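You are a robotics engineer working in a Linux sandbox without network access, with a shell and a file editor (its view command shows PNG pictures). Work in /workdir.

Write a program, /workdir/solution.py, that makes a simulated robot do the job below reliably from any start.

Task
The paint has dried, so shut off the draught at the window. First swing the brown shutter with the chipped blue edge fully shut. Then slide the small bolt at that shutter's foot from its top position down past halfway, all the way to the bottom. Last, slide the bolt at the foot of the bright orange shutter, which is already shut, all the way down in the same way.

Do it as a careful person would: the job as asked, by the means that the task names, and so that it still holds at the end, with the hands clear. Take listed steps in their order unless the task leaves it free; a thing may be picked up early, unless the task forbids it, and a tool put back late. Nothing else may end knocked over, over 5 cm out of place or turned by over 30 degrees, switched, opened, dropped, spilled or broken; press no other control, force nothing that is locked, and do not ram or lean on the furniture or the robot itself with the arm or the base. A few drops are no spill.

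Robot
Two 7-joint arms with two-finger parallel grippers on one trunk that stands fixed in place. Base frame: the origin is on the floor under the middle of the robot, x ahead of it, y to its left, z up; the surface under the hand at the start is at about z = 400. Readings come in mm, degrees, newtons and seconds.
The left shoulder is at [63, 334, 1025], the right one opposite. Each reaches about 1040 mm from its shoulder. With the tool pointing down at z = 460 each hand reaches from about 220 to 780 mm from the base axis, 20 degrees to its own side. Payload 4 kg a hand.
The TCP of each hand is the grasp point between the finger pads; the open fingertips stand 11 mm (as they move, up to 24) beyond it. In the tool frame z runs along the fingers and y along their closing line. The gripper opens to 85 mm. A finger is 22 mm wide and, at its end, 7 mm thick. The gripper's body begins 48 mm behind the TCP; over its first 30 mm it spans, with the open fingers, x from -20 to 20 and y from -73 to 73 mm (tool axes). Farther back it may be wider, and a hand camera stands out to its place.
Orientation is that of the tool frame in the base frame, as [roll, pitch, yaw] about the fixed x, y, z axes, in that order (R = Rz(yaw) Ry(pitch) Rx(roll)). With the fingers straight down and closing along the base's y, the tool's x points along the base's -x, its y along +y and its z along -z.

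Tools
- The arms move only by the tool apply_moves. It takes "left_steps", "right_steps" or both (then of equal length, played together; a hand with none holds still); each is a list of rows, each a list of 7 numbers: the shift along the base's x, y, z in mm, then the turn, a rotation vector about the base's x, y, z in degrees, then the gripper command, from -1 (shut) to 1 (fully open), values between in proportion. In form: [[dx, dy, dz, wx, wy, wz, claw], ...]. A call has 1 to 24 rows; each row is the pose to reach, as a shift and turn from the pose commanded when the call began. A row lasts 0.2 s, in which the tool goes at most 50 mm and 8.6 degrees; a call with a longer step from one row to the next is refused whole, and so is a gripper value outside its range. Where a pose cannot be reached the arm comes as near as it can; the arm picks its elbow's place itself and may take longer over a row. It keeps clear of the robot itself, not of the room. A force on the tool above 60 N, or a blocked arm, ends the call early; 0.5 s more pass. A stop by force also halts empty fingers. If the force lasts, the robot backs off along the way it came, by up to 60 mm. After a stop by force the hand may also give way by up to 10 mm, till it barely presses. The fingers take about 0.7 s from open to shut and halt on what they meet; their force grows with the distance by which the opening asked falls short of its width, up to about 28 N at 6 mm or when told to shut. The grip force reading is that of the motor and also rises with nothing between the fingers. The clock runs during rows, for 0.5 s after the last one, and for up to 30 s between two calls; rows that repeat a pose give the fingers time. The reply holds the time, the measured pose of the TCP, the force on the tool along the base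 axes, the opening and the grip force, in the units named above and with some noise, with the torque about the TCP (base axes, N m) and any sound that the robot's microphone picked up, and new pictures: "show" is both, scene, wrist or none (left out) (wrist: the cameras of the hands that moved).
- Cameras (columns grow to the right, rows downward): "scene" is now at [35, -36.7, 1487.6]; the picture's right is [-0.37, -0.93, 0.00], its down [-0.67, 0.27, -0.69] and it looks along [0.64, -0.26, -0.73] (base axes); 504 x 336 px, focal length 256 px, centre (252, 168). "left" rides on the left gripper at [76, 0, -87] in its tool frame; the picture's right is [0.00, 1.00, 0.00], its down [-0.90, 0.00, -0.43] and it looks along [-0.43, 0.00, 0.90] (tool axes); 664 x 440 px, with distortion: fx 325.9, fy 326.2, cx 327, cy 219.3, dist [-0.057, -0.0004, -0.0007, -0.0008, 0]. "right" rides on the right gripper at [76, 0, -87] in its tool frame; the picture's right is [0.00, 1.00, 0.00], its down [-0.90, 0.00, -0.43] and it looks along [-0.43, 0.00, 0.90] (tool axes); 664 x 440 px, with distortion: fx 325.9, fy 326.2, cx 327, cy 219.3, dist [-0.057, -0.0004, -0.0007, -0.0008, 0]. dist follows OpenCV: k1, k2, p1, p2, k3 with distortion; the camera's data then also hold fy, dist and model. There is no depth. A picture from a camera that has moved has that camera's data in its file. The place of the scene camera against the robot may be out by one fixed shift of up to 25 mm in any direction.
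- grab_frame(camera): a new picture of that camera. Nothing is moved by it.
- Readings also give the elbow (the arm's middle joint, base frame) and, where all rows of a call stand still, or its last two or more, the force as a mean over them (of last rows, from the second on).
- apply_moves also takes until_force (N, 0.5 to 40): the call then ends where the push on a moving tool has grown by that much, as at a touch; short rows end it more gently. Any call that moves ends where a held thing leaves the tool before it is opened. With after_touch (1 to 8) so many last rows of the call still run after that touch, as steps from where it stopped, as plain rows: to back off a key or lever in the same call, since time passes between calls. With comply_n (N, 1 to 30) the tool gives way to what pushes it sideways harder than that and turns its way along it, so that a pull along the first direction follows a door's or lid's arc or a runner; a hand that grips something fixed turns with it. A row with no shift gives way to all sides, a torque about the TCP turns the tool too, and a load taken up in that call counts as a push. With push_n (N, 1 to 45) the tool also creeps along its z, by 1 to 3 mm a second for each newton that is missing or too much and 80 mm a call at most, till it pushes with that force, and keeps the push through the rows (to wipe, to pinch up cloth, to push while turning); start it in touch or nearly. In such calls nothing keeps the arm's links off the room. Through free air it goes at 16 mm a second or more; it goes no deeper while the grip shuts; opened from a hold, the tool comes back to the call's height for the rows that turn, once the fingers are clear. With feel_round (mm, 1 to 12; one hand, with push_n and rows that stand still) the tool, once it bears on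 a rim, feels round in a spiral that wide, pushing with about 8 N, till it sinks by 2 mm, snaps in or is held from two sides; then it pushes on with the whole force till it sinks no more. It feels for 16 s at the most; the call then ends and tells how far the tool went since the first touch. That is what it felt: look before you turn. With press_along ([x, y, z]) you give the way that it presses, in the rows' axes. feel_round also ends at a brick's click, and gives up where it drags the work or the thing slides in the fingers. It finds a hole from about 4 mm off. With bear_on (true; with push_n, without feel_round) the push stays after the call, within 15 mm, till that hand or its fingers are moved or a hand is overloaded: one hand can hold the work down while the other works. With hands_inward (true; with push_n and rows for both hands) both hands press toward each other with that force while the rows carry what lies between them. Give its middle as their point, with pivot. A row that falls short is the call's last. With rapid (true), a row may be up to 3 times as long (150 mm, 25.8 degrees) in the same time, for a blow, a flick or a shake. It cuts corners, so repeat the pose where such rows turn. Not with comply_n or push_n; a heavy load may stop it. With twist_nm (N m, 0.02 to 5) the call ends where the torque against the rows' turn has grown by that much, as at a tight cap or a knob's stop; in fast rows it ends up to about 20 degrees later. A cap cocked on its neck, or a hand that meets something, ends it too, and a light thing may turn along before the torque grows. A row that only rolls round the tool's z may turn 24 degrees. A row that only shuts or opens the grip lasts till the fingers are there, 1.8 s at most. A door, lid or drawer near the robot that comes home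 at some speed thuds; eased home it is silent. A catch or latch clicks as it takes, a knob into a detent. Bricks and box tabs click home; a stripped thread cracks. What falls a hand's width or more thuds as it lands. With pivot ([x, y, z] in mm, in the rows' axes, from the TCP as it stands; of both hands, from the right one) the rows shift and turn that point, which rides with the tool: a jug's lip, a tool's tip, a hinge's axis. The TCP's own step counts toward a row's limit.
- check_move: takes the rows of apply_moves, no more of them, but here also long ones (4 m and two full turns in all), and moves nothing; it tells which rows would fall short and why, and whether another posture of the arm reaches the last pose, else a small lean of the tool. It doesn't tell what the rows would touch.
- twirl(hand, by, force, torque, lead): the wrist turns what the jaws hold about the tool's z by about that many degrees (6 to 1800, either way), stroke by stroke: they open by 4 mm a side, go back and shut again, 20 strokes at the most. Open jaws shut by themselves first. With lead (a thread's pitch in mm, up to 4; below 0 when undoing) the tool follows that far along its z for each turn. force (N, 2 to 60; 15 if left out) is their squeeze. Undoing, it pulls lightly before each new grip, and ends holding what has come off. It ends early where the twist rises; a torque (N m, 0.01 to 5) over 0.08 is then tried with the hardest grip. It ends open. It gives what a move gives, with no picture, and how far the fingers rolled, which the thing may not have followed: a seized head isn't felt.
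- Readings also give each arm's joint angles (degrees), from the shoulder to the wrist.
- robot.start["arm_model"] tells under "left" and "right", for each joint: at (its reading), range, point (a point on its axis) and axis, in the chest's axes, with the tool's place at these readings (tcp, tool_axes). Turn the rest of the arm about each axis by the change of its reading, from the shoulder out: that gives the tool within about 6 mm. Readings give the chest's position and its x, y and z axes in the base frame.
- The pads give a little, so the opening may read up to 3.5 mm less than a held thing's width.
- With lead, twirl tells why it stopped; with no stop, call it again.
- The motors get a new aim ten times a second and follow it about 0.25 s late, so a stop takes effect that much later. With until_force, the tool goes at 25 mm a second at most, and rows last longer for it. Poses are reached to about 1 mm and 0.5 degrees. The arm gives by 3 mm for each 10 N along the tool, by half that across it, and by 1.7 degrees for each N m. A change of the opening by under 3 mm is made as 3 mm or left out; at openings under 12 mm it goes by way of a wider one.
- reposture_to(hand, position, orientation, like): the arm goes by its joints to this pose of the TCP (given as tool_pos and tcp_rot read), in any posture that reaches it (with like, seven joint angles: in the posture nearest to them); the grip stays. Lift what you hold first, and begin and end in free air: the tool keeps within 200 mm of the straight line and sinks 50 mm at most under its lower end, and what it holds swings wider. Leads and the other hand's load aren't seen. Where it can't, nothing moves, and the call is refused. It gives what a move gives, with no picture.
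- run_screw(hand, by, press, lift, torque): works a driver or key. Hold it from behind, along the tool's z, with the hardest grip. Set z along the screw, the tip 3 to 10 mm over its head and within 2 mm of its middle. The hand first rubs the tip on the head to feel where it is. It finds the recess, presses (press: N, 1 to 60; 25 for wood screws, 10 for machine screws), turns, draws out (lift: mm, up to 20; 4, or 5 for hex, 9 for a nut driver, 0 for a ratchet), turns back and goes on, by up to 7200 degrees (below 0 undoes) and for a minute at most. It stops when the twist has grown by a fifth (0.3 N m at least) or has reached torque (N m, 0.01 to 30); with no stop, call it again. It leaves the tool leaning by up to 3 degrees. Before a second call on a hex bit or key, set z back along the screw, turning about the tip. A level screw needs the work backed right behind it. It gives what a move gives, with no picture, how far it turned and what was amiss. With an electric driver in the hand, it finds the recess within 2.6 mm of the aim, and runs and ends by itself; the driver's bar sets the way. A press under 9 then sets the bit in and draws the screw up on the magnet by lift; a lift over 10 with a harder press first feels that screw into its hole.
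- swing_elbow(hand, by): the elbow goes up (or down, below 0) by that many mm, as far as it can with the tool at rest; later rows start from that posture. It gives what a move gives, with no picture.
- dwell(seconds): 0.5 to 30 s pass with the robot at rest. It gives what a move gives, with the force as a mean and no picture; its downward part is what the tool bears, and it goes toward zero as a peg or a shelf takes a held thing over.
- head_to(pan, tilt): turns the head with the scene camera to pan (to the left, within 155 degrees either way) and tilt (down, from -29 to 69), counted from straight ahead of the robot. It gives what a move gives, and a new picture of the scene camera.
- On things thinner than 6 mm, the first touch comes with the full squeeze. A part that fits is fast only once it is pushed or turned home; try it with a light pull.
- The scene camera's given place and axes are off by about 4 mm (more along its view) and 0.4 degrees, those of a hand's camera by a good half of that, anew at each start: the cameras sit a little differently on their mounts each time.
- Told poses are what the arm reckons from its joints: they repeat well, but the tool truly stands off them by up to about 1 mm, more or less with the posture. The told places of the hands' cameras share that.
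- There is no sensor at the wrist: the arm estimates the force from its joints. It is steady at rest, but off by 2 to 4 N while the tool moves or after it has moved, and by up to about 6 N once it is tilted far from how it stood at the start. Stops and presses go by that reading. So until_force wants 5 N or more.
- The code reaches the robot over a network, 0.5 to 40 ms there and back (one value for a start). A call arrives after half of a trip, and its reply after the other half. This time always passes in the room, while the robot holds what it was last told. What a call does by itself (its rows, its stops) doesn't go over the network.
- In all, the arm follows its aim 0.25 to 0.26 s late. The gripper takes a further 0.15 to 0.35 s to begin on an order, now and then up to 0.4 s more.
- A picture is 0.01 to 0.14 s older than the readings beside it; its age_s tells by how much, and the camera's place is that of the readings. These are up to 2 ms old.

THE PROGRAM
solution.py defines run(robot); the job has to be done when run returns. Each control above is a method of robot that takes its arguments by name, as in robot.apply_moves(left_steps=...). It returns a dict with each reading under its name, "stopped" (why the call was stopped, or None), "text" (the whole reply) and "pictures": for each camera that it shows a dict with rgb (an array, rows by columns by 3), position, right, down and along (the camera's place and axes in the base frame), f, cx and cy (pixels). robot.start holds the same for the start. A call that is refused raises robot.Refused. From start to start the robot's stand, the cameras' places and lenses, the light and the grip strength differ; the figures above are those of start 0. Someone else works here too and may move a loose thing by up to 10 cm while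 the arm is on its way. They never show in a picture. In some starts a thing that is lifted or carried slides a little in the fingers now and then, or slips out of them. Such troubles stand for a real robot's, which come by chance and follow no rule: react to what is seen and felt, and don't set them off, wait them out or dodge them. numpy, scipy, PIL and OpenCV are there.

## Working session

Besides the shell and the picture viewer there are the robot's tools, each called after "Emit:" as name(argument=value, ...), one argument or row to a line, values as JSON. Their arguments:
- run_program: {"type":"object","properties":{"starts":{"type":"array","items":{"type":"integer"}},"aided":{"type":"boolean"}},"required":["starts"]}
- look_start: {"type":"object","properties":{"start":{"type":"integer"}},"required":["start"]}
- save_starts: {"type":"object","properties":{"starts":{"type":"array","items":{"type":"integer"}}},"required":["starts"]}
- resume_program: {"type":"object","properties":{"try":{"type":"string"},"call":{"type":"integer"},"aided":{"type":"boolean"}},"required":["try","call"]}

Start 0 reads:
time: 0.0
left_tool_pos: [368.3, 75.4, 1183.1]
left_tcp_rot: [180.0, 0.0, -180.0]
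left_ft_force: [0.0, 0.0, 0.0]
left_moment: [0.0, 0.0, 0.0]
left_grip_width: 85.1
left_grip_force: 0.1
left_joint angles: [36.9, 12.6, -3.3, 67.0, 0.7, 100.5, 140.0]
left_elbow: [135.9, 279.1, 1436.1]
right_tool_pos: [369.7, -273.3, 1183.4]
right_tcp_rot: [-180.0, 0.0, 180.0]
right_ft_force: [0.0, 0.0, 0.0]
right_moment: [0.0, 0.0, 0.0]
right_grip_width: 85.1
right_grip_force: 0.2
right_joint angles: [106.6, -14.1, 77.4, 82.4, 14.0, 100.4, 153.0]
right_elbow: [97.0, -419.1, 1433.8]
chest position: [-0.2, -0.1, 1024.8]
chest axes: [[1.0, 0.0, 0.0], [0.0, 1.0, 0.0], [0.0, 0.0, 1.0]]
head pan, tilt: [-22.0, 46.6]
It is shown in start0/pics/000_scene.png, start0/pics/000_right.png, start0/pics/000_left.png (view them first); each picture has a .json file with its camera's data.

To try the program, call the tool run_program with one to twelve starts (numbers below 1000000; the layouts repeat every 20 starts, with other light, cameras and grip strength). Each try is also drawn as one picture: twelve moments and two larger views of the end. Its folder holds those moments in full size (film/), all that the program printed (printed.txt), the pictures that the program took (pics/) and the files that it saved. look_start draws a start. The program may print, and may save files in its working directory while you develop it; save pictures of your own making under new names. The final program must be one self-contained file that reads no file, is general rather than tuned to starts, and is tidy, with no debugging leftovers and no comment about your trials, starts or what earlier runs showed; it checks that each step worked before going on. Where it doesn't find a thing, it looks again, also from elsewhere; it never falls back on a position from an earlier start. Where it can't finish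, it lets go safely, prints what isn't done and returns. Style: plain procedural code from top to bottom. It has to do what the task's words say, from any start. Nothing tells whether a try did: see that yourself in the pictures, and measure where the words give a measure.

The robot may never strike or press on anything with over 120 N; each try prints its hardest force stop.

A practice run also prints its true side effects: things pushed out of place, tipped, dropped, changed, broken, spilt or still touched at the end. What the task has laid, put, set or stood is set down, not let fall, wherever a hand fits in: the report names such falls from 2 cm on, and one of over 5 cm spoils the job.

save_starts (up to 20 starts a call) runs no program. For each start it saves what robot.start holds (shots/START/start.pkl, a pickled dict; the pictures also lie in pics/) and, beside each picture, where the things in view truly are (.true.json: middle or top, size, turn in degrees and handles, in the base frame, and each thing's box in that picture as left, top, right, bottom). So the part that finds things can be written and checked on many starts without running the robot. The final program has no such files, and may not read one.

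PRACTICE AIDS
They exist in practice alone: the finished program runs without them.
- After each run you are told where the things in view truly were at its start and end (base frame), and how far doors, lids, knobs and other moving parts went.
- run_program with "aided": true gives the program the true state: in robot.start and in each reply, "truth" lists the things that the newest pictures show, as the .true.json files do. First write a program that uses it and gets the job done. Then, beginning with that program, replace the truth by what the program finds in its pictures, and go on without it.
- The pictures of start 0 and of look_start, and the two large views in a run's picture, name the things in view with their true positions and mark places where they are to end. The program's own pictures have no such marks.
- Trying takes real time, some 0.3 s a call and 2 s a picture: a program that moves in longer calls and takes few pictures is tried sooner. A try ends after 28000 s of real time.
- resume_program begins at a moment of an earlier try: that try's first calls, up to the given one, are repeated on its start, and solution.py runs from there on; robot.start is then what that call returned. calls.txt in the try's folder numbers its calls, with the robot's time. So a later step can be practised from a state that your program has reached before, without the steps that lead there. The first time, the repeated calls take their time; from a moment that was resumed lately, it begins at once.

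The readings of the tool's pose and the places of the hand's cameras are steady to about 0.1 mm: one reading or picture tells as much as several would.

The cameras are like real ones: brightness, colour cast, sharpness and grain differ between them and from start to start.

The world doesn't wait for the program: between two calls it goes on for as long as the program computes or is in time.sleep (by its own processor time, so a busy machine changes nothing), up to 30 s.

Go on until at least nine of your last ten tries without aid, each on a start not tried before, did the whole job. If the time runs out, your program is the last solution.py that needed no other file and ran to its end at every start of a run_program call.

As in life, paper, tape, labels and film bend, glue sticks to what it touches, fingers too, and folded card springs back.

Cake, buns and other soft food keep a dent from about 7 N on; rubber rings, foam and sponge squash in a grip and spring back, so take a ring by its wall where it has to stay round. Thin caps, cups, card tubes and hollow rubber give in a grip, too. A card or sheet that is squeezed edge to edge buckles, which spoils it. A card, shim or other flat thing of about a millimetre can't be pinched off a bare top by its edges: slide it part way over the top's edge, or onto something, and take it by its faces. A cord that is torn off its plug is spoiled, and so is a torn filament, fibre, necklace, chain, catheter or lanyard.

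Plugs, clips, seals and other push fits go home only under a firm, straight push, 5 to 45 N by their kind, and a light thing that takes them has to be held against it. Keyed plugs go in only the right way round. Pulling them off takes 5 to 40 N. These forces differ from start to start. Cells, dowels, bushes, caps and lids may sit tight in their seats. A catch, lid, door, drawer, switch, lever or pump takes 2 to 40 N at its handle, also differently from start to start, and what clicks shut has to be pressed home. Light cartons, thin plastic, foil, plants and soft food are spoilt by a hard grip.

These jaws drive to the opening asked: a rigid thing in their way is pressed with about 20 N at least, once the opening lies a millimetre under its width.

```bash
cd /workdir; ls -laR . | head -50; cat start0/pics/*.json; nproc; free -g
```

```text
.:
total 16
drwxr-xr-x  4 agent agent 4096 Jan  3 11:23 .
drwxr-xr-x 22 root  root  4096 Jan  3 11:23 ..
drwxr-xr-x  2 agent agent 4096 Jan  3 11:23 pics
drwxr-xr-x  3 agent agent 4096 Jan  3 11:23 start0

./pics:
total 8
drwxr-xr-x 2 agent agent 4096 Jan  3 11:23 .
drwxr-xr-x 4 agent agent 4096 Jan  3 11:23 ..

./start0:
total 12
drwxr-xr-x 3 agent agent 4096 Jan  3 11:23 .
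drwxr-xr-x 4 agent agent 4096 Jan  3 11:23 ..
drwxr-xr-x 2 agent agent 4096 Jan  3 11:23 pics

./start0/pics:
total 972
drwxr-xr-x 2 agent agent   4096 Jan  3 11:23 .
drwxr-xr-x 3 agent agent   4096 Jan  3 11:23 ..
-rw-r--r-- 1 agent agent    268 Jan  1  1970 000_left.json
-rw-r--r-- 1 agent agent 368403 Jan  1  1970 000_left.png
-rw-r--r-- 1 agent agent    271 Jan  1  1970 000_right.json
-rw-r--r-- 1 agent agent 340206 Jan  1  1970 000_right.png
-rw-r--r-- 1 agent agent    195 Jan  1  1970 000_scene.json
-rw-r--r-- 1 agent agent 258595 Jan  1  1970 000_scene.png
{"position": [293.2, 75.7, 1269.9], "right": [-0.0, 1.0, 0.0006], "down": [0.903, -0.0003, 0.4296], "along": [0.4296, 0.0006, -0.903], "f": 325.9, "cx": 327.0, "cy": 219.3, "fy": 326.2, "dist": [-0.057, -0.0004, -0.0007, -0.0008, 0], "model": "radial", "age_s": 0.081}{"position": [295.0, -274.4, 1271.9], "right": [-0.0009, 1.0, 0.0], "down": [0.9026, 0.0008, 0.4305], "along": [0.4305, 0.0004, -0.9026], "f": 325.9, "cx": 327.0, "cy": 219.3, "fy": 326.2, "dist": [-0.057, -0.0004, -0.0007, -0.0008, 0], "model": "radial", "age_s": 0.082}{"position": [35.0, -36.7, 1487.6], "right": [-0.3739, -0.9275, 0.0], "down": [-0.6736, 0.2716, -0.6874], "along": [0.6375, -0.257, -0.7263], "f": 256.1, "cx": 252.0, "cy": 168.0, "age_s": 0.084}2
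               total        used        free      shared  buff/cache   available
Mem:               3           0           3           0           0           3
Swap:              0           0           0
```

View /workdir/start0/pics/000_scene.png

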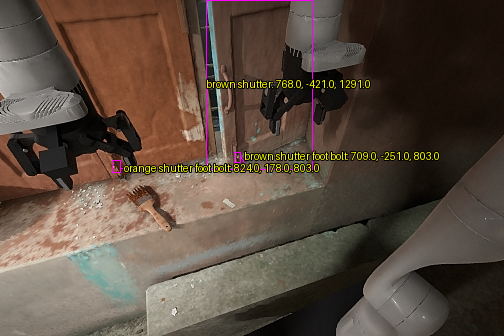

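View /workdir/start0/pics/000_right.png

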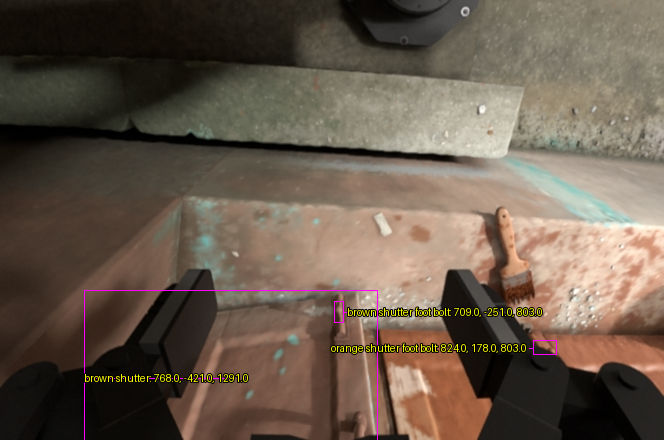

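View /workdir/start0/pics/000_left.png

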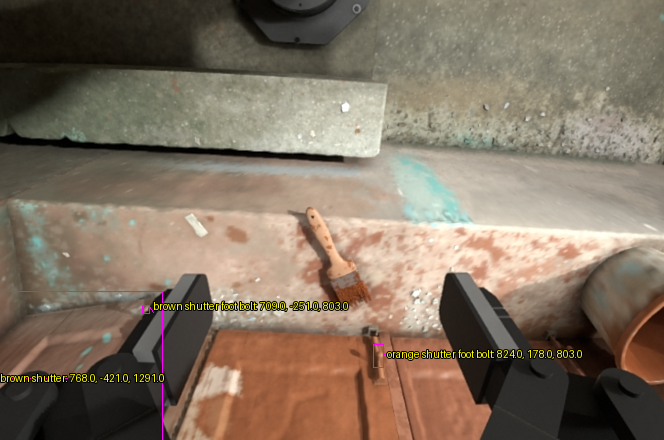

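Emit:
save_starts(
  starts=[0,1,2,3,4,5,6,7,8,9,10,11,12,13,14,15,16,17,18,19],
)

```text
shots/0: start.pkl, pics/000_scene.true.json, pics/000_right.true.json, pics/000_left.true.json
shots/1: start.pkl, pics/000_scene.true.json, pics/000_right.true.json, pics/000_left.true.json
shots/2: start.pkl, pics/000_scene.true.json, pics/000_right.true.json, pics/000_left.true.json
shots/3: start.pkl, pics/000_scene.true.json, pics/000_right.true.json, pics/000_left.true.json
shots/4: start.pkl, pics/000_scene.true.json, pics/000_right.true.json, pics/000_left.true.json
shots/5: start.pkl, pics/000_scene.true.json, pics/000_right.true.json, pics/000_left.true.json
shots/6: start.pkl, pics/000_scene.true.json, pics/000_right.true.json, pics/000_left.true.json
shots/7: start.pkl, pics/000_scene.true.json, pics/000_right.true.json, pics/000_left.true.json
shots/8: start.pkl, pics/000_scene.true.json, pics/000_right.true.json, pics/000_left.true.json
shots/9: start.pkl, pics/000_scene.true.json, pics/000_right.true.json, pics/000_left.true.json
shots/10: start.pkl, pics/000_scene.true.json, pics/000_right.true.json, pics/000_left.true.json
shots/11: start.pkl, pics/000_scene.true.json, pics/000_right.true.json, pics/000_left.true.json
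shots/12: start.pkl, pics/000_scene.true.json, pics/000_right.true.json, pics/000_left.true.json
shots/13: start.pkl, pics/000_scene.true.json, pics/000_right.true.json, pics/000_left.true.json
shots/14: start.pkl, pics/000_scene.true.json, pics/000_right.true.json, pics/000_left.true.json
shots/15: start.pkl, pics/000_scene.true.json, pics/000_right.true.json, pics/000_left.true.json
shots/16: start.pkl, pics/000_scene.true.json, pics/000_right.true.json, pics/000_left.true.json
shots/17: start.pkl, pics/000_scene.true.json, pics/000_right.true.json, pics/000_left.true.json
shots/18: start.pkl, pics/000_scene.true.json, pics/000_right.true.json, pics/000_left.true.json
shots/19: start.pkl, pics/000_scene.true.json, pics/000_right.true.json, pics/000_left.true.json
```

Emit:
look_start(
  start=1,
)

```text
time: 0.0
left_tool_pos: [359.5, 111.4, 1183.7]
left_tcp_rot: [-180.0, 0.0, 180.0]
left_ft_force: [0.0, 0.0, 0.0]
left_moment: [0.0, 0.0, 0.0]
left_grip_width: 85.2
left_grip_force: 0.1
left_joint angles: [35.3, 8.3, -0.8, 72.2, 0.1, 99.5, 144.0]
left_elbow: [112.0, 300.0, 1441.1]
right_tool_pos: [285.8, -598.0, 1183.5]
right_tcp_rot: [180.0, 0.0, 180.0]
right_ft_force: [0.0, 0.0, 0.0]
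right_moment: [0.0, 0.0, 0.0]
right_grip_width: 85.2
right_grip_force: 0.0
right_joint angles: [-27.4, 5.2, 25.9, 76.2, -2.3, 99.1, -127.1]
right_elbow: [93.1, -354.0, 1444.1]
chest position: [-0.1, 0.0, 1024.9]
chest axes: [[1.0, -0.0002, 0.0], [0.0002, 1.0, 0.0], [0.0, 0.0, 1.0]]
head pan, tilt: [-13.6, 33.9]
pictures: runs/002_start1/pics/000_scene.png, runs/002_start1/pics/000_right.png, runs/002_start1/pics/000_left.png
```

```bash
cd /workdir; cat shots/0/pics/*.true.json; echo; python3 -c "
import pickle,json,numpy as np
np.set_printoptions(precision=2,suppress=True,linewidth=200)
s=pickle.load(open('shots/0/start.pkl','rb'))
for k,v in s.items():
    if k=='pictures':
        for c,p in v.items(): print(c,{a:(b if a!='rgb' else b.shape) for a,b in p.items()})
    else: print(k,':',v)
"; pip list 2>/dev/null
```

```text
{"time_s": 0.0, "things": [{"name": "brown shutter", "centre": [768.0, -421.0, 1291.0], "handles": [[685.0, -238.0, 1074.0]], "moves": "turns", "axis": [0.0, 0.0, 1.0], "pivot": [801.0, -596.0, 1200.0], "now": 14.3, "shut_open": [0.0, 72.0], "box": [-28, 291, 162, 462]}, {"name": "brown shutter foot bolt", "centre": [709.0, -251.0, 803.0], "handles": [[692.0, -254.0, 812.0]], "moves": "slides", "axis": [0.0, 0.0, -1.0], "now": 0.0, "shut_open": [25.0, 0.0], "box": [142, 305, 149, 313]}, {"name": "orange shutter foot bolt", "centre": [824.0, 178.0, 803.0], "handles": [[807.0, 179.0, 812.0]], "moves": "slides", "axis": [0.0, 0.0, -1.0], "now": 0.0, "shut_open": [25.0, 0.0], "box": [373, 344, 383, 367]}]}{"time_s": 0.0, "things": [{"name": "brown shutter", "centre": [768.0, -421.0, 1291.0], "handles": [[685.0, -238.0, 1074.0]], "moves": "turns", "axis": [0.0, 0.0, 1.0], "pivot": [801.0, -596.0, 1200.0], "now": 14.3, "shut_open": [0.0, 72.0], "box":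 [84, 290, 377, 466]}, {"name": "brown shutter foot bolt", "centre": [709.0, -251.0, 803.0], "handles": [[692.0, -254.0, 812.0]], "moves": "slides", "axis": [0.0, 0.0, -1.0], "now": 0.0, "shut_open": [25.0, 0.0], "box": [334, 301, 343, 322]}, {"name": "orange shutter foot bolt", "centre": [824.0, 178.0, 803.0], "handles": [[807.0, 179.0, 812.0]], "moves": "slides", "axis": [0.0, 0.0, -1.0], "now": 0.0, "shut_open": [25.0, 0.0], "box": [533, 340, 556, 354]}]}{"time_s": 0.0, "things": [{"name": "brown shutter", "centre": [768.0, -421.0, 1291.0], "handles": [[685.0, -238.0, 1074.0]], "moves": "turns", "axis": [0.0, 0.0, 1.0], "pivot": [801.0, -596.0, 1200.0], "now": 14.3, "shut_open": [0.0, 72.0], "box": [206, 0, 312, 169]}, {"name": "brown shutter foot bolt", "centre": [709.0, -251.0, 803.0], "handles": [[692.0, -254.0, 812.0]], "moves": "slides", "axis": [0.0, 0.0, -1.0], "now": 0.0, "shut_open": [25.0, 0.0], "box": [234, 152, 240, 162]}, {"name": "orange shutter foot bolt", "centre": [824.0, 178.0, 803.0], "handles": [[807.0, 179.0, 812.0]], "moves": "slides", "axis": [0.0, 0.0, -1.0], "now": 0.0, "shut_open": [25.0, 0.0], "box": [112, 160, 120, 172]}]}
stopped : None
text : time: 0.0
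left_tool_pos: [368.3, 75.4, 1183.1]
left_tcp_rot: [180.0, 0.0, -180.0]
left_ft_force: [0.0, 0.0, 0.0]
left_moment: [0.0, 0.0, 0.0]
left_grip_width: 85.1
left_grip_force: 0.1
left_joint angles: [36.9, 12.6, -3.3, 67.0, 0.7, 100.5, 140.0]
left_elbow: [135.9, 279.1, 1436.1]
right_tool_pos: [369.7, -273.3, 1183.4]
right_tcp_rot: [-180.0, 0.0, 180.0]
right_ft_force: [0.0, 0.0, 0.0]
right_moment: [0.0, 0.0, 0.0]
right_grip_width: 85.1
right_grip_force: 0.2
right_joint angles: [106.6, -14.1, 77.4, 82.4, 14.0, 100.4, 153.0]
right_elbow: [97.0, -419.1, 1433.8]
chest position: [-0.2, -0.1, 1024.8]
chest axes: [[1.0, 0.0, 0.0], [0.0, 1.0, 0.0], [0.0, 0.0, 1.0]]
head pan, tilt: [-22.0, 46.6]
time : 0.0
left_tool_pos : [368.3, 75.4, 1183.1]
left_tcp_rot : [180.0, 0.0, -180.0]
left_ft_force : [0.0, 0.0, 0.0]
left_moment : [0.0, 0.0, 0.0]
left_grip_width : 85.1
left_grip_force : 0.1
left_joint angles : [36.9, 12.6, -3.3, 67.0, 0.7, 100.5, 140.0]
left_elbow : [135.9, 279.1, 1436.1]
right_tool_pos : [369.7, -273.3, 1183.4]
right_tcp_rot : [-180.0, 0.0, 180.0]
right_ft_force : [0.0, 0.0, 0.0]
right_moment : [0.0, 0.0, 0.0]
right_grip_width : 85.1
right_grip_force : 0.2
right_joint angles : [106.6, -14.1, 77.4, 82.4, 14.0, 100.4, 153.0]
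right_elbow : [97.0, -419.1, 1433.8]
chest position : [-0.2, -0.1, 1024.8]
chest axes : [[1.0, 0.0, 0.0], [0.0, 1.0, 0.0], [0.0, 0.0, 1.0]]
head pan, tilt : [-22.0, 46.6]
scene {'position': array([  35. ,  -36.7, 1487.6]), 'right': array([-0.37, -0.93,  0.  ]), 'down': array([-0.67,  0.27, -0.69]), 'along': array([ 0.64, -0.26, -0.73]), 'f': 256.1, 'cx': 252.0, 'cy': 168.0, 'age_s': 0.084, 'rgb': (336, 504, 3)}
right {'position': array([ 295. , -274.4, 1271.9]), 'right': array([-0.,  1.,  0.]), 'down': array([0.9 , 0.  , 0.43]), 'along': array([ 0.43,  0.  , -0.9 ]), 'f': 325.9, 'cx': 327.0, 'cy': 219.3, 'fy': 326.2, 'dist': array([-0.06, -0.  , -0.  , -0.  ,  0.  ]), 'model': 'radial', 'age_s': 0.082, 'rgb': (440, 664, 3)}
left {'position': array([ 293.2,   75.7, 1269.9]), 'right': array([-0.,  1.,  0.]), 'down': array([ 0.9 , -0.  ,  0.43]), 'along': array([ 0.43,  0.  , -0.9 ]), 'f': 325.9, 'cx': 327.0, 'cy': 219.3, 'fy': 326.2, 'dist': array([-0.06, -0.  , -0.  , -0.  ,  0.  ]), 'model': 'radial', 'age_s': 0.081, 'rgb': (440, 664, 3)}
arm_model : {'left': {'at': [36.94, 12.6, -3.32, 67.0, 0.73, 100.48, 139.98], 'range': [[-175.0, 175.0], [-126.0, 126.0], [-175.0, 175.0], [2.0, 145.0], [-175.0, 175.0], [-117.0, 117.0], [-175.0, 175.0]], 'point': [[60.0, 330.0, -128.4], [63.2, 334.3, 0.0], [103.7, 311.8, 205.3], [136.3, 279.4, 410.7], [289.1, 142.6, 448.5], [368.7, 75.5, 467.7], [368.5, 75.4, 300.2]], 'axis': [[0.0, 0.0, -1.0], [0.601, 0.7993, 0.0], [0.1743, -0.1311, 0.9759], [0.6451, 0.764, -0.0126], [0.7529, -0.6328, 0.181], [0.6434, 0.7655, -0.0001], [-0.0007, 0.0005, -1.0]], 'slides': [False, False, False, False, False, False, False], 'tcp': [368.4, 75.5, 158.2], 'tool_axes': [[-1.0, 0.0004, 0.0007], [0.0004, 1.0, 0.0005], [-0.0007, 0.0005, -1.0]]}, 'right': {'at':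 [106.59, -14.07, 77.4, 82.38, 13.96, 100.43, 153.03], 'range': [[-175.0, 175.0], [-126.0, 126.0], [-175.0, 175.0], [2.0, 145.0], [-175.0, 175.0], [-117.0, 117.0], [-175.0, 175.0]], 'point': [[60.0, -330.0, -128.4], [65.2, -328.5, 0.0], [85.9, -375.6, 204.1], [97.4, -419.3, 409.7], [277.0, -320.9, 448.9], [369.8, -273.4, 468.1], [369.7, -273.3, 300.7]], 'axis': [[0.0, 0.0, 1.0], [-0.9584, -0.2855, 0.0], [-0.0694, 0.2329, -0.97], [-0.4793, 0.845, 0.2372], [-0.8764, -0.4463, -0.1812], [-0.4538, 0.8911, -0.0001], [-0.0002, 0.0, 1.0]], 'slides': [False, False, False, False, False, False, False], 'tcp': [369.8, -273.3, 158.6], 'tool_axes': [[-1.0, -0.0003, -0.0002], [-0.0003, 1.0, 0.0], [0.0002, 0.0, -1.0]]}}
```

```bash
cd /workdir; python3 -c "
import pickle,json,numpy as np,cv2
ims=[]
for i in range(20):
    s=pickle.load(open(f'shots/{i}/start.pkl','rb'))
    im=s['pictures']['scene']['rgb'][:,:,::-1].copy()
    cv2.putText(im,str(i),(5,25),0,0.8,(0,255,255),2)
    ims.append(im)
    d={}
    for c in ['scene','left','right']:
        for t in json.load(open(f'shots/{i}/pics/000_{c}.true.json')):
            d[t['name']]=t
    print(i,s['left_tool_pos'],s['right_tool_pos'],s['head pan, tilt'],s['pictures']['scene']['position'],s['chest position'])
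    for k,t in d.items(): print('    ',{a:b for a,b in t.items() if a!='box'})
cv2.imwrite('m0.png',np.vstack([np.hstack(ims[r*3:r*3+3]) for r in range(3)]))
cv2.imwrite('m1.png',np.vstack([np.hstack((ims+ims[:1])[9+r*3:9+r*3+3]) for r in range(4)]))
"
```

```text
Traceback (most recent call last):
  File "<string>", line 12, in <module>
    d[t['name']]=t
      ~^^^^^^^^
TypeError: string indices must be integers, not 'str'
```

```bash
cd /workdir; python3 -c "
import pickle,json,numpy as np,cv2
ims=[]
for i in range(20):
    s=pickle.load(open(f'shots/{i}/start.pkl','rb'))
    im=s['pictures']['scene']['rgb'][:,:,::-1].copy()
    cv2.putText(im,str(i),(5,25),0,0.8,(0,255,255),2)
    ims.append(im)
    d={}
    for c in ['scene','left','right']:
        for t in json.load(open(f'shots/{i}/pics/000_{c}.true.json'))['things']:
            d[t['name']]=t
    print(i,s['left_tool_pos'],s['right_tool_pos'],s['head pan, tilt'],s['pictures']['scene']['position'],s['pictures']['scene']['f'],s['pictures']['left']['f'])
    for k,t in d.items(): print('    ',[b for a,b in t.items() if a not in('box','moves','axis')])
cv2.imwrite('m0.png',np.vstack([np.hstack(ims[r*3:r*3+3]) for r in range(3)]))
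cv2.imwrite('m1.png',np.vstack([np.hstack((ims+ims[:1])[9+r*3:9+r*3+3]) for r in range(4)]))
"; python3 -c "import cv2,scipy,numpy;print(cv2.__version__,scipy.__version__,numpy.__version__)"; python3 -V
```

```text
0 [368.3, 75.4, 1183.1] [369.7, -273.3, 1183.4] [-22.0, 46.6] [  35.   -36.7 1487.6] 256.1 325.9
     ['brown shutter', [768.0, -421.0, 1291.0], [[685.0, -238.0, 1074.0]], [801.0, -596.0, 1200.0], 14.3, [0.0, 72.0]]
     ['brown shutter foot bolt', [709.0, -251.0, 803.0], [[692.0, -254.0, 812.0]], 0.0, [25.0, 0.0]]
     ['orange shutter foot bolt', [824.0, 178.0, 803.0], [[807.0, 179.0, 812.0]], 0.0, [25.0, 0.0]]
1 [359.5, 111.4, 1183.7] [285.8, -598.0, 1183.5] [-13.6, 33.9] [  51.3  -26.  1510.8] 226.8 325.9
     ['brown shutter', [716.0, -385.0, 1291.0], [[640.0, -199.0, 1074.0]], [741.0, -562.0, 1200.0], 14.3, [0.0, 72.0]]
     ['brown shutter foot bolt', [663.0, -213.0, 803.0], [[646.0, -216.0, 812.0]], 0.0, [25.0, 0.0]]
     ['orange shutter foot bolt', [795.0, 211.0, 803.0], [[779.0, 212.0, 812.0]], 0.0, [25.0, 0.0]]
2 [355.3, 123.5, 1183.4] [343.5, -153.3, 1183.5] [-3.4, 34.0] [  54.2   -6.5 1510.6] 234.9 325.9
     ['brown shutter', [772.0, -274.0, 1291.0], [[666.0, -103.0, 1074.0]], [826.0, -444.0, 1200.0], 14.3, [0.0, 72.0]]
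     ['brown shutter foot bolt', [691.0, -114.0, 803.0], [[675.0, -119.0, 812.0]], 0.0, [25.0, 0.0]]
     ['orange shutter foot bolt', [752.0, 327.0, 803.0], [[735.0, 326.0, 812.0]], 0.0, [25.0, 0.0]]
     ['orange shutter', [789.0, 171.0, 1292.0], [[731.0, 319.0, 1395.0]], [785.0, -13.0, 1200.0], 0.0, [0.0, 100.0]]
3 [330.5, 180.7, 1184.0] [330.5, -551.7, 1184.1] [8.8, 34.6] [  52.6   16.8 1509.4] 210.0 325.9
     ['brown shutter', [829.0, -241.0, 1291.0], [[713.0, -76.0, 1074.0]], [893.0, -407.0, 1200.0], 14.3, [0.0, 72.0]]
     ['brown shutter foot bolt', [740.0, -85.0, 803.0], [[724.0, -91.0, 812.0]], 0.0, [25.0, 0.0]]
     ['orange shutter foot bolt', [774.0, 358.0, 803.0], [[758.0, 356.0, 812.0]], 0.0, [25.0, 0.0]]
4 [370.0, 67.1, 1183.7] [262.4, -615.5, 1206.3] [-27.6, 33.8] [  42.   -51.2 1511. ] 226.1 325.9
     ['brown shutter', [769.0, -462.0, 1291.0], [[696.0, -275.0, 1074.0]], [793.0, -639.0, 1200.0], 14.3, [0.0, 72.0]]
     ['brown shutter foot bolt', [719.0, -290.0, 803.0], [[702.0, -292.0, 812.0]], 0.0, [25.0, 0.0]]
     ['orange shutter foot bolt', [857.0, 133.0, 803.0], [[840.0, 135.0, 812.0]], 0.0, [25.0, 0.0]]
5 [331.7, 177.2, 1183.4] [350.1, -139.2, 1183.8] [1.9, 34.7] [  53.7    3.7 1509.1] 223.5 325.9
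     ['brown shutter', [801.0, -209.0, 1291.0], [[686.0, -44.0, 1074.0]], [864.0, -376.0, 1200.0], 14.3, [0.0, 72.0]]
     ['brown shutter foot bolt', [712.0, -53.0, 803.0], [[696.0, -59.0, 812.0]], 0.0, [25.0, 0.0]]
     ['orange shutter foot bolt', [749.0, 390.0, 803.0], [[732.0, 388.0, 812.0]], 0.0, [25.0, 0.0]]
6 [372.4, 55.3, 1183.6] [363.2, -281.9, 1183.1] [-16.9, 39.1] [  45.4  -30.9 1501. ] 217.3 325.9
     ['brown shutter', [731.0, -421.0, 1291.0], [[656.0, -234.0, 1074.0]], [756.0, -598.0, 1200.0], 14.3, [0.0, 72.0]]
     ['brown shutter foot bolt', [679.0, -249.0, 803.0], [[663.0, -251.0, 812.0]], 0.0, [25.0, 0.0]]
     ['orange shutter foot bolt', [814.0, 175.0, 803.0], [[797.0, 177.0, 812.0]], 0.0, [25.0, 0.0]]
7 [371.5, 60.9, 1183.5] [327.9, -184.1, 1183.6] [-11.3, 36.5] [  50.2  -21.3 1505.7] 223.6 325.9
     ['brown shutter', [735.0, -430.0, 1291.0], [[662.0, -242.0, 1074.0]], [758.0, -607.0, 1200.0], 14.3, [0.0, 72.0]]
     ['brown shutter foot bolt', [685.0, -257.0, 803.0], [[668.0, -260.0, 812.0]], 0.0, [25.0, 0.0]]
     ['orange shutter foot bolt', [824.0, 165.0, 803.0], [[807.0, 167.0, 812.0]], 0.0, [25.0, 0.0]]
8 [354.5, 126.0, 1183.1] [326.8, -185.8, 1183.4] [-13.9, 41.4] [  44.7  -24.9 1496.6] 246.8 325.9
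     ['brown shutter', [839.0, -323.0, 1291.0], [[733.0, -152.0, 1074.0]], [893.0, -493.0, 1200.0], 14.3, [0.0, 72.0]]
     ['brown shutter foot bolt', [759.0, -162.0, 803.0], [[743.0, -168.0, 812.0]], 0.0, [25.0, 0.0]]
     ['orange shutter foot bolt', [820.0, 278.0, 803.0], [[803.0, 277.0, 812.0]], 0.0, [25.0, 0.0]]
9 [325.5, 189.3, 1227.2] [338.1, -542.0, 1183.4] [8.8, 47.4] [  39.9   14.8 1486.1] 254.2 325.9
     ['brown shutter', [779.0, -220.0, 1291.0], [[664.0, -55.0, 1074.0]], [842.0, -387.0, 1200.0], 14.3, [0.0, 72.0]]
     ['brown shutter foot bolt', [690.0, -64.0, 803.0], [[674.0, -70.0, 812.0]], 0.0, [25.0, 0.0]]
     ['orange shutter foot bolt', [727.0, 379.0, 803.0], [[710.0, 377.0, 812.0]], 0.0, [25.0, 0.0]]
10 [358.4, 114.9, 1183.3] [311.5, -573.4, 1183.4] [-5.8, 48.2] [  39.7   -9.6 1484.8] 230.1 325.9
     ['brown shutter', [779.0, -309.0, 1291.0], [[681.0, -133.0, 1074.0]], [827.0, -481.0, 1200.0], 14.3, [0.0, 72.0]]
     ['brown shutter foot bolt', [706.0, -145.0, 803.0], [[689.0, -150.0, 812.0]], 0.0, [25.0, 0.0]]
     ['orange shutter foot bolt', [784.0, 292.0, 803.0], [[767.0, 292.0, 812.0]], 0.0, [25.0, 0.0]]
11 [359.2, 111.8, 1183.5] [335.1, -170.9, 1183.4] [-17.7, 36.3] [  47.3  -33.1 1506.1] 204.3 325.9
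     ['brown shutter', [812.0, -323.0, 1291.0], [[714.0, -147.0, 1074.0]], [858.0, -495.0, 1200.0], 14.3, [0.0, 72.0]]
     ['brown shutter foot bolt', [739.0, -159.0, 803.0], [[723.0, -163.0, 812.0]], 0.0, [25.0, 0.0]]
     ['orange shutter foot bolt', [819.0, 278.0, 803.0], [[802.0, 278.0, 812.0]], 0.0, [25.0, 0.0]]
12 [328.3, 183.2, 1183.7] [340.3, -538.9, 1183.3] [-0.8, 51.0] [ 3.6500e+01 -1.3000e+00  1.4802e+03] 209.3 325.9
     ['brown shutter', [779.0, -212.0, 1291.0], [[665.0, -46.0, 1074.0]], [841.0, -379.0, 1200.0], 14.3, [0.0, 72.0]]
     ['brown shutter foot bolt', [691.0, -55.0, 803.0], [[675.0, -61.0, 812.0]], 0.0, [25.0, 0.0]]
     ['orange shutter foot bolt', [731.0, 387.0, 803.0], [[714.0, 386.0, 812.0]], 0.0, [25.0, 0.0]]
13 [358.2, 114.7, 1183.5] [296.1, -588.9, 1183.8] [-13.2, 48.1] [  37.7  -22.  1485. ] 230.7 325.9
     ['brown shutter', [755.0, -354.0, 1291.0], [[661.0, -176.0, 1074.0]], [798.0, -527.0, 1200.0], 14.3, [0.0, 72.0]]
     ['brown shutter foot bolt', [685.0, -189.0, 803.0], [[669.0, -193.0, 812.0]], 0.0, [25.0, 0.0]]
     ['orange shutter foot bolt', [774.0, 247.0, 803.0], [[757.0, 247.0, 812.0]], 0.0, [25.0, 0.0]]
14 [365.8, 90.3, 1183.6] [384.7, -252.0, 1183.7] [-17.6, 33.1] [  49.8  -33.6 1512.3] 247.9 325.9
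     ['brown shutter', [786.0, -398.0, 1291.0], [[705.0, -213.0, 1074.0]], [817.0, -574.0, 1200.0], 14.3, [0.0, 72.0]]
     ['brown shutter foot bolt', [729.0, -227.0, 803.0], [[712.0, -230.0, 812.0]], 0.0, [25.0, 0.0]]
     ['orange shutter foot bolt', [850.0, 200.0, 803.0], [[833.0, 201.0, 812.0]], 0.0, [25.0, 0.0]]
15 [358.8, 115.3, 1214.6] [348.2, -141.9, 1183.2] [-7.3, 43.8] [  44.3  -12.8 1492.3] 201.7 325.9
     ['brown shutter', [802.0, -329.0, 1291.0], [[699.0, -155.0, 1074.0]], [853.0, -499.0, 1200.0], 14.3, [0.0, 72.0]]
     ['brown shutter foot bolt', [725.0, -166.0, 803.0], [[708.0, -171.0, 812.0]], 0.0, [25.0, 0.0]]
     ['orange shutter foot bolt', [793.0, 273.0, 803.0], [[776.0, 272.0, 812.0]], 0.0, [25.0, 0.0]]
16 [359.1, 112.9, 1183.3] [267.1, -607.4, 1183.8] [-14.3, 37.4] [  48.2  -26.5 1504.2] 202.1 325.9
     ['brown shutter', [778.0, -428.0, 1291.0], [[703.0, -241.0, 1074.0]], [803.0, -605.0, 1200.0], 14.3, [0.0, 72.0]]
     ['brown shutter foot bolt', [727.0, -256.0, 803.0], [[710.0, -259.0, 812.0]], 0.0, [25.0, 0.0]]
     ['orange shutter foot bolt', [861.0, 167.0, 803.0], [[844.0, 169.0, 812.0]], 0.0, [25.0, 0.0]]
17 [293.8, 457.3, 1217.3] [370.2, 66.3, 1183.6] [32.8, 39.9] [  32.5   56.9 1499.5] 250.0 325.9
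     ['brown shutter', [782.0, 391.0, 1291.0], [[585.0, 432.0, 1074.0]], [943.0, 314.0, 1200.0], 14.3, [0.0, 72.0]]
     ['brown shutter foot bolt', [610.0, 443.0, 803.0], [[603.0, 428.0, 812.0]], 0.0, [25.0, 0.0]]
     ['orange shutter foot bolt', [332.0, 790.0, 803.0], [[321.0, 776.0, 812.0]], 0.0, [25.0, 0.0]]
     ['orange shutter', [471.0, 709.0, 1292.0], [[323.0, 770.0, 1395.0]], [601.0, 580.0, 1200.0], 0.0, [0.0, 100.0]]
18 [326.2, 186.5, 1233.8] [329.5, -553.6, 1208.5] [-3.4, 36.1] [  52.4   -6.4 1506.5] 204.9 325.9
     ['brown shutter', [830.0, -246.0, 1291.0], [[716.0, -80.0, 1074.0]], [893.0, -413.0, 1200.0], 14.3, [0.0, 72.0]]
     ['brown shutter foot bolt', [742.0, -89.0, 803.0], [[726.0, -95.0, 812.0]], 0.0, [25.0, 0.0]]
     ['orange shutter foot bolt', [781.0, 353.0, 803.0], [[764.0, 352.0, 812.0]], 0.0, [25.0, 0.0]]
19 [336.2, 169.1, 1183.6] [327.0, -556.6, 1183.5] [1.4, 43.4] [  45.6    2.6 1493. ] 188.3 325.9
     ['brown shutter', [808.0, -257.0, 1291.0], [[698.0, -89.0, 1074.0]], [868.0, -426.0, 1200.0], 14.3, [0.0, 72.0]]
     ['brown shutter foot bolt', [723.0, -99.0, 803.0], [[707.0, -105.0, 812.0]], 0.0, [25.0, 0.0]]
     ['orange shutter foot bolt', [771.0, 343.0, 803.0], [[754.0, 341.0, 812.0]], 0.0, [25.0, 0.0]]
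4.12.0 1.16.1 2.3.5
Python 3.13.15
```

View /workdir/m0.png

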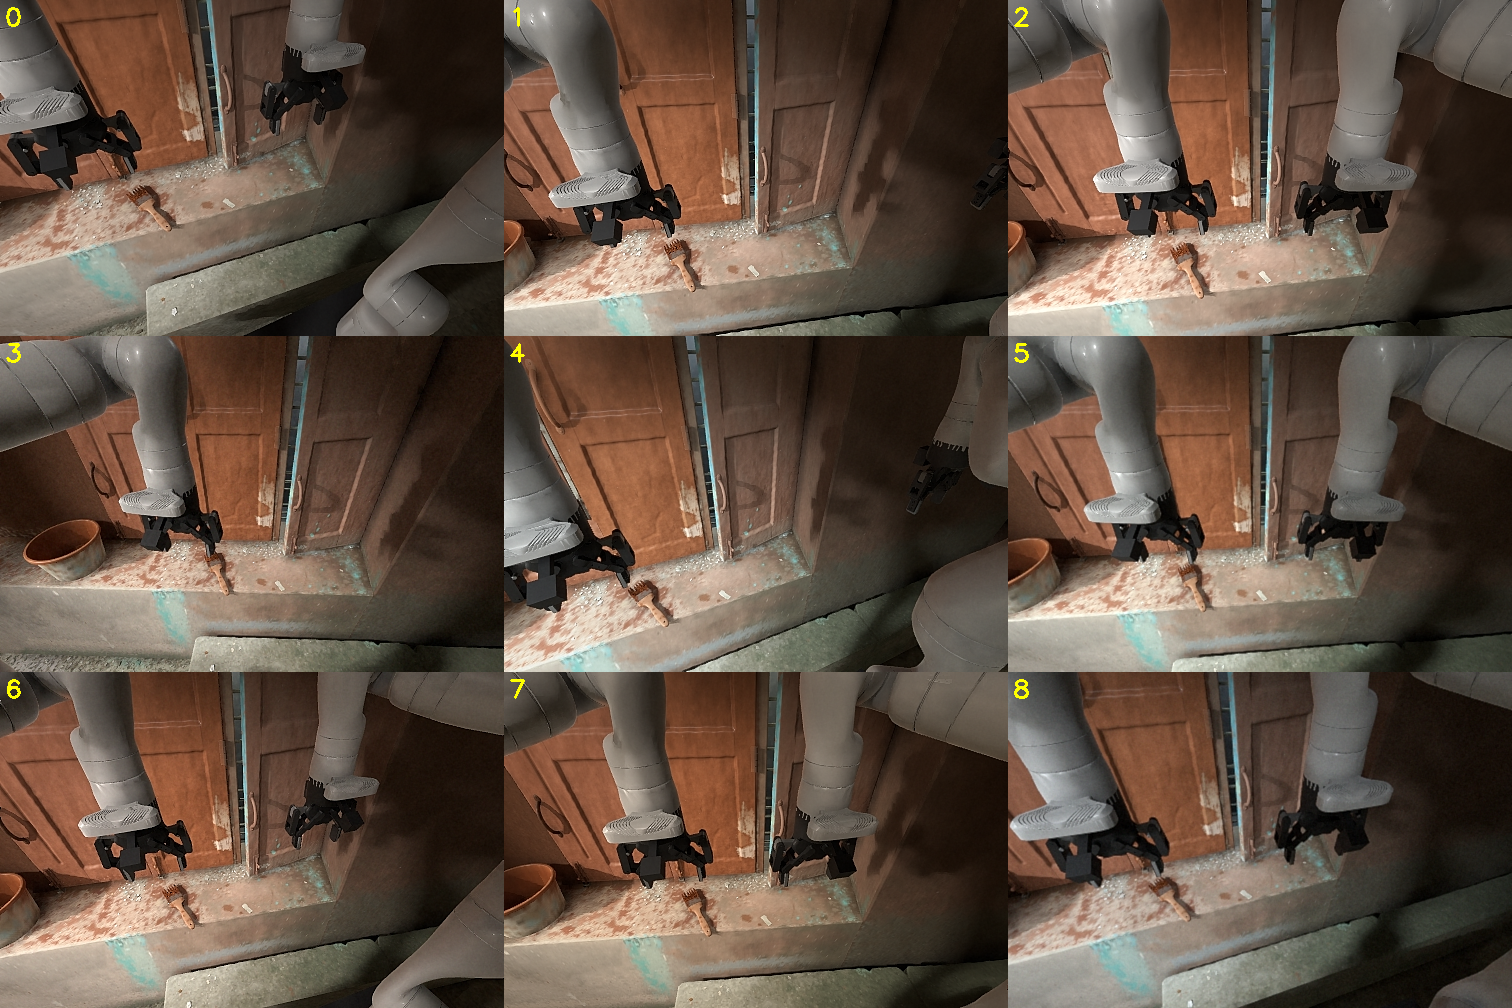

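View /workdir/m1.png

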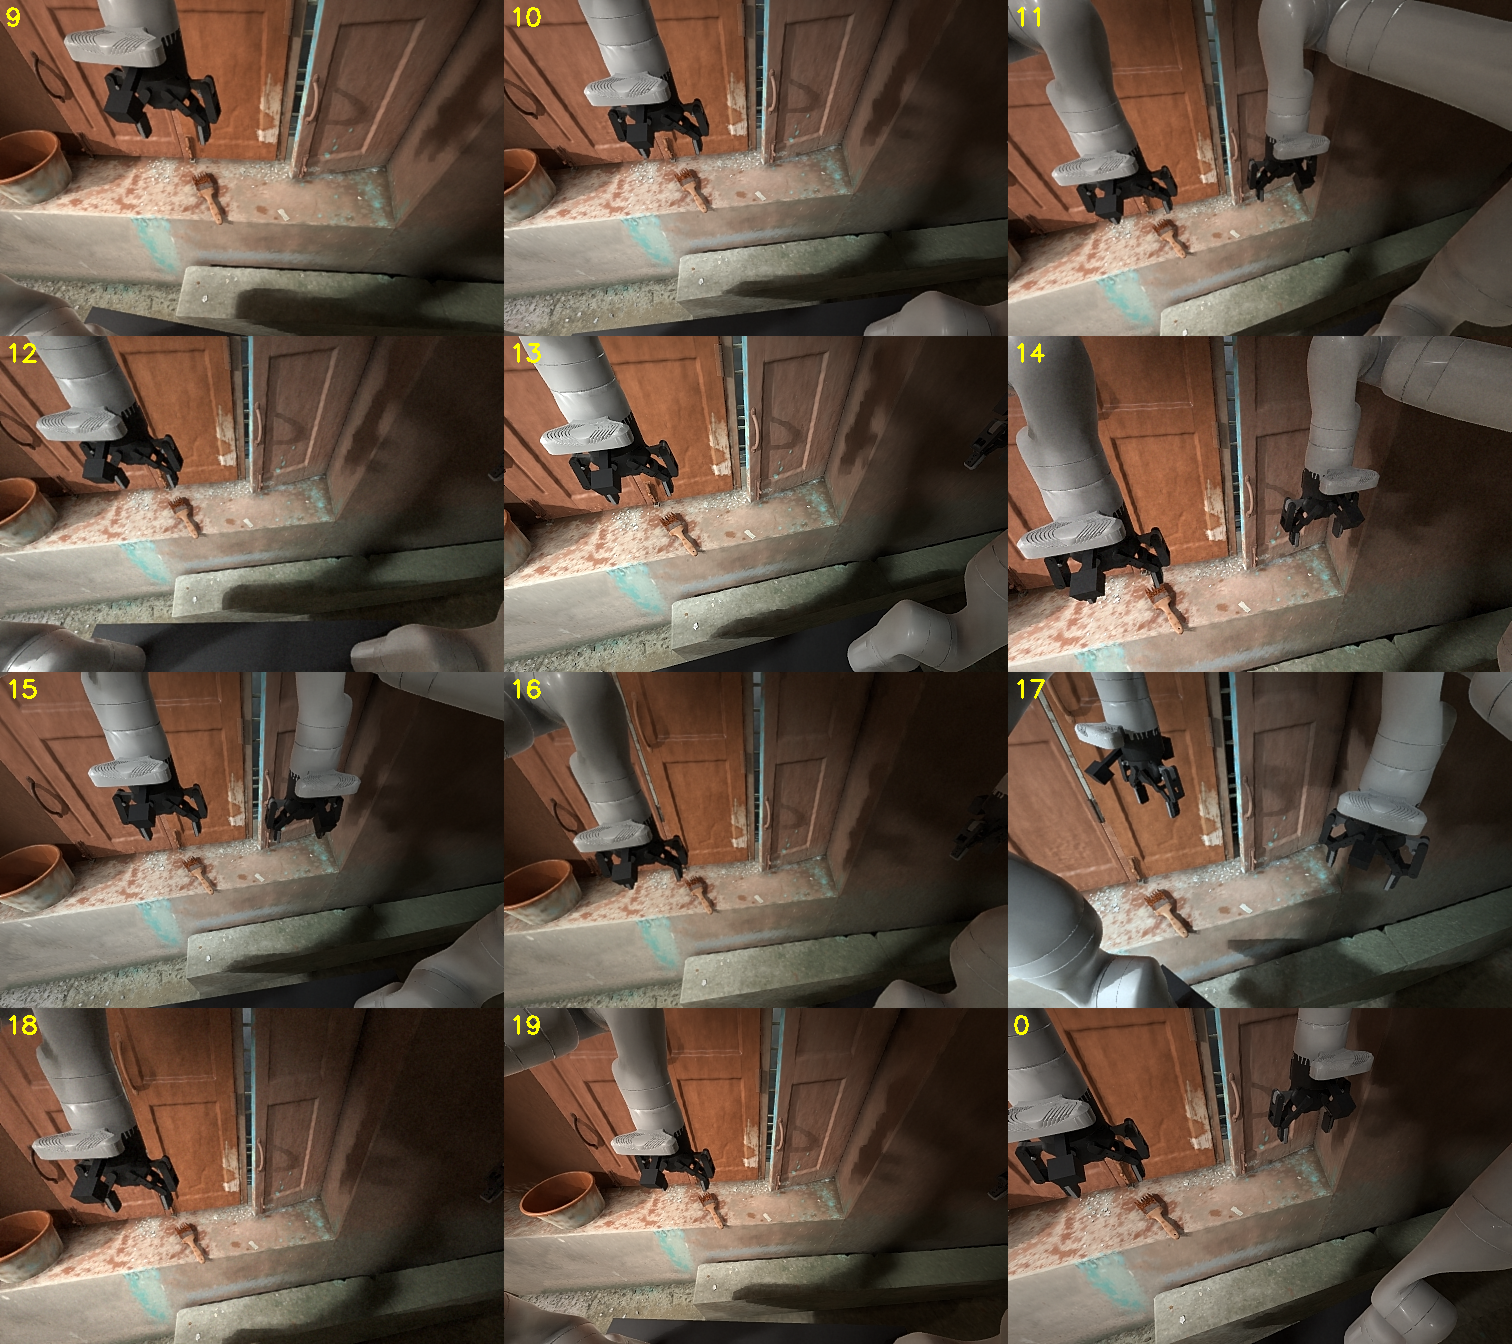

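```bash
cd /workdir; python3 -c "
import pickle,json,numpy as np,cv2
ims=[]
for i in [1,2,9,14,17,18]:
    s=pickle.load(open(f'shots/{i}/start.pkl','rb'))
    row=[]
    for c in ['left','right']:
        im=s['pictures'][c]['rgb'][::-1,::-1,::-1].copy()
        cv2.putText(im,str(i)+c,(5,25),0,0.8,(0,255,255),2)
        row.append(im)
    ims.append(np.hstack(row))
cv2.imwrite('m0.png',np.vstack(ims[:3]))
cv2.imwrite('m1.png',np.vstack(ims[3:]))
for i in range(20):
    s=pickle.load(open(f'shots/{i}/start.pkl','rb'))
    d={}
    for c in ['scene','left','right']:
        for t in json.load(open(f'shots/{i}/pics/000_{c}.true.json'))['things']:
            d[t['name']]=t
    P=np.array(d['brown shutter']['pivot'][:2]);O=np.array(d['orange shutter foot bolt']['handles'][0][:2]);B=np.array(d['brown shutter foot bolt']['handles'][0][:2])
    v=O-P; a=np.degrees(np.arctan2(v[1],v[0]))-90
    R=lambda a:np.array([[np.cos(a),-np.sin(a)],[np.sin(a),np.cos(a)]])
    print(i,round(a,1),np.linalg.norm(v).round(1),(R(np.radians(-a))@(B-P)).round(1),'robot',(R(np.radians(-a))@(-P)).round(0),s['left_tcp_rot'],s['right_tcp_rot'],s['left_joint angles'],s['right_joint angles'])
"
```

```text
0 -0.4 775.0 [-111.6  341.1] robot [-806.  590.] [180.0, 0.0, -180.0] [-180.0, 0.0, 180.0] [36.9, 12.6, -3.3, 67.0, 0.7, 100.5, 140.0] [106.6, -14.1, 77.4, 82.4, 14.0, 100.4, 153.0]
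1 -2.8 774.9 [-111.9  340.9] robot [-768.  525.] [-180.0, 0.0, 180.0] [180.0, 0.0, 180.0] [35.3, 8.3, -0.8, 72.2, 0.1, 99.5, 144.0] [-27.4, 5.2, 25.9, 76.2, -2.3, 99.1, -127.1]
2 6.7 775.4 [-111.8  340.5] robot [-768.  538.] [180.0, -0.1, 180.0] [-180.0, 0.0, -180.0] [32.8, 6.9, -2.3, 73.9, 0.3, 99.3, 145.0] [31.4, 3.2, -0.3, 78.0, 0.0, 98.8, 148.3]
3 10.0 774.9 [-111.4  340.6] robot [-808.  556.] [180.0, 0.1, -179.9] [-180.0, 0.2, 180.0] [22.8, -0.1, -5.9, 81.4, 0.1, 98.7, 151.3] [-14.2, 5.0, 29.1, 76.4, -2.6, 99.0, -137.2]
4 -3.5 775.4 [-111.9  340.8] robot [-830.  590.] [-180.0, 0.0, 180.0] [-180.0, 0.0, 180.0] [34.4, 13.8, -8.2, 65.5, 1.9, 100.8, 138.0] [-32.4, 5.8, 26.5, 71.4, -2.7, 103.4, -121.9]
5 9.8 775.3 [-111.6  341. ] robot [-787.  518.] [-180.0, 0.0, -180.0] [180.0, 0.0, 179.8] [24.7, 0.3, -4.4, 81.1, 0.0, 98.7, 150.9] [31.9, 5.0, -1.4, 75.9, 0.1, 99.0, 146.5]
6 -3.0 776.1 [-111.2  341.6] robot [-787.  557.] [-180.0, 0.0, 180.0] [180.0, 0.0, 179.9] [40.2, 14.9, -1.5, 63.9, 0.4, 101.3, 138.5] [107.2, -18.9, 71.7, 83.4, 18.3, 102.2, 147.5]
7 -3.6 775.5 [-111.7  340.6] robot [-795.  558.] [-179.9, 0.0, 180.0] [-180.0, 0.0, -180.0] [41.2, 14.1, 0.9, 64.8, -0.3, 101.0, 139.6] [28.3, -0.8, -0.1, 82.1, 0.1, 98.7, 151.7]
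8 6.7 775.2 [-111.3  340.2] robot [-830.  593.] [180.0, -0.1, 180.0] [-180.0, 0.0, -180.0] [28.6, 6.8, -7.0, 74.1, 0.8, 99.2, 144.6] [27.8, -1.0, -0.3, 82.3, 0.0, 98.7, 151.9]
9 9.8 775.3 [-111.6  341. ] robot [-764.  525.] [179.9, -0.1, 180.0] [-180.0, 0.0, -179.9] [29.7, 0.0, 1.9, 73.1, 0.1, 107.0, 152.3] [-7.2, 5.2, 34.8, 76.6, -3.0, 99.1, -138.5]
10 4.4 775.3 [-112.   340.7] robot [-787.  544.] [-180.0, 0.0, 179.9] [180.0, 0.0, 180.0] [29.1, 8.1, -8.0, 72.6, 1.2, 99.4, 143.2] [-27.0, 5.1, 19.8, 76.1, -1.7, 99.1, -133.6]
11 4.1 775.0 [-110.7  340.9] robot [-820.  556.] [180.0, 0.0, 179.9] [180.0, 0.0, 180.0] [36.6, 8.2, 0.8, 72.3, -0.1, 99.5, 144.3] [27.0, 1.0, -2.9, 80.3, 0.0, 98.7, 150.1]
12 9.4 775.5 [-111.7  340.9] robot [-768.  512.] [180.0, 0.0, 179.9] [179.9, 0.0, -180.0] [23.4, -0.6, -4.9, 81.8, -0.1, 98.7, 151.7] [-8.0, 5.2, 33.1, 76.5, -2.9, 99.2, -139.4]
13 3.0 775.1 [-111.2  340.4] robot [-769.  568.] [179.9, 0.0, -180.0] [180.0, 0.0, 179.9] [30.6, 8.1, -6.1, 72.5, 0.9, 99.5, 143.4] [-38.3, 5.2, 10.9, 75.8, -1.0, 99.1, -131.1]
14 -1.2 775.2 [-112.1  341.8] robot [-829.  557.] [179.9, 0.1, -180.0] [180.0, 0.0, 180.0] [38.0, 10.8, -0.1, 69.1, 0.1, 100.1, 142.0] [-47.5, 15.1, -81.0, 76.4, 15.1, 100.8, 149.7]
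15 5.7 774.8 [-111.7  340.8] robot [-799.  581.] [180.0, 0.0, 180.0] [180.0, 0.0, -180.0] [37.4, 8.8, 2.4, 65.9, -0.4, 105.4, 144.9] [32.0, 4.7, -1.0, 76.4, 0.1, 98.9, 147.0]
16 -3.0 775.1 [-111.2  340.6] robot [-834.  562.] [-180.0, 0.0, 180.0] [-179.9, 0.0, -180.0] [24.3, 8.7, -14.3, 72.0, 2.2, 99.5, 141.9] [-36.5, 4.5, 19.0, 76.7, -1.4, 99.0, -124.8]
17 53.4 774.8 [-111.2  340.9] robot [-814.  570.] [180.0, 0.0, 180.0] [180.0, 0.0, 180.0] [-30.0, -5.0, -1.0, 79.7, -0.1, 105.3, -151.0] [52.2, 29.2, 1.0, 42.0, -0.5, 108.8, 128.5]
18 9.6 775.8 [-111.8  341.3] robot [-812.  556.] [-180.0, -0.1, 180.0] [180.0, 0.0, 180.0] [30.8, 0.5, 2.8, 71.4, -0.1, 108.3, 152.0] [-15.1, 5.9, 29.3, 70.9, -3.0, 103.8, -136.5]
19 8.5 775.4 [-112.1  341.2] robot [-796.  549.] [-180.0, 0.0, -179.9] [180.0, 0.0, 180.0] [28.1, 1.3, -1.9, 80.0, 0.0, 98.7, 149.9] [-9.4, 5.3, 35.9, 76.6, -3.2, 99.1, -135.4]
```

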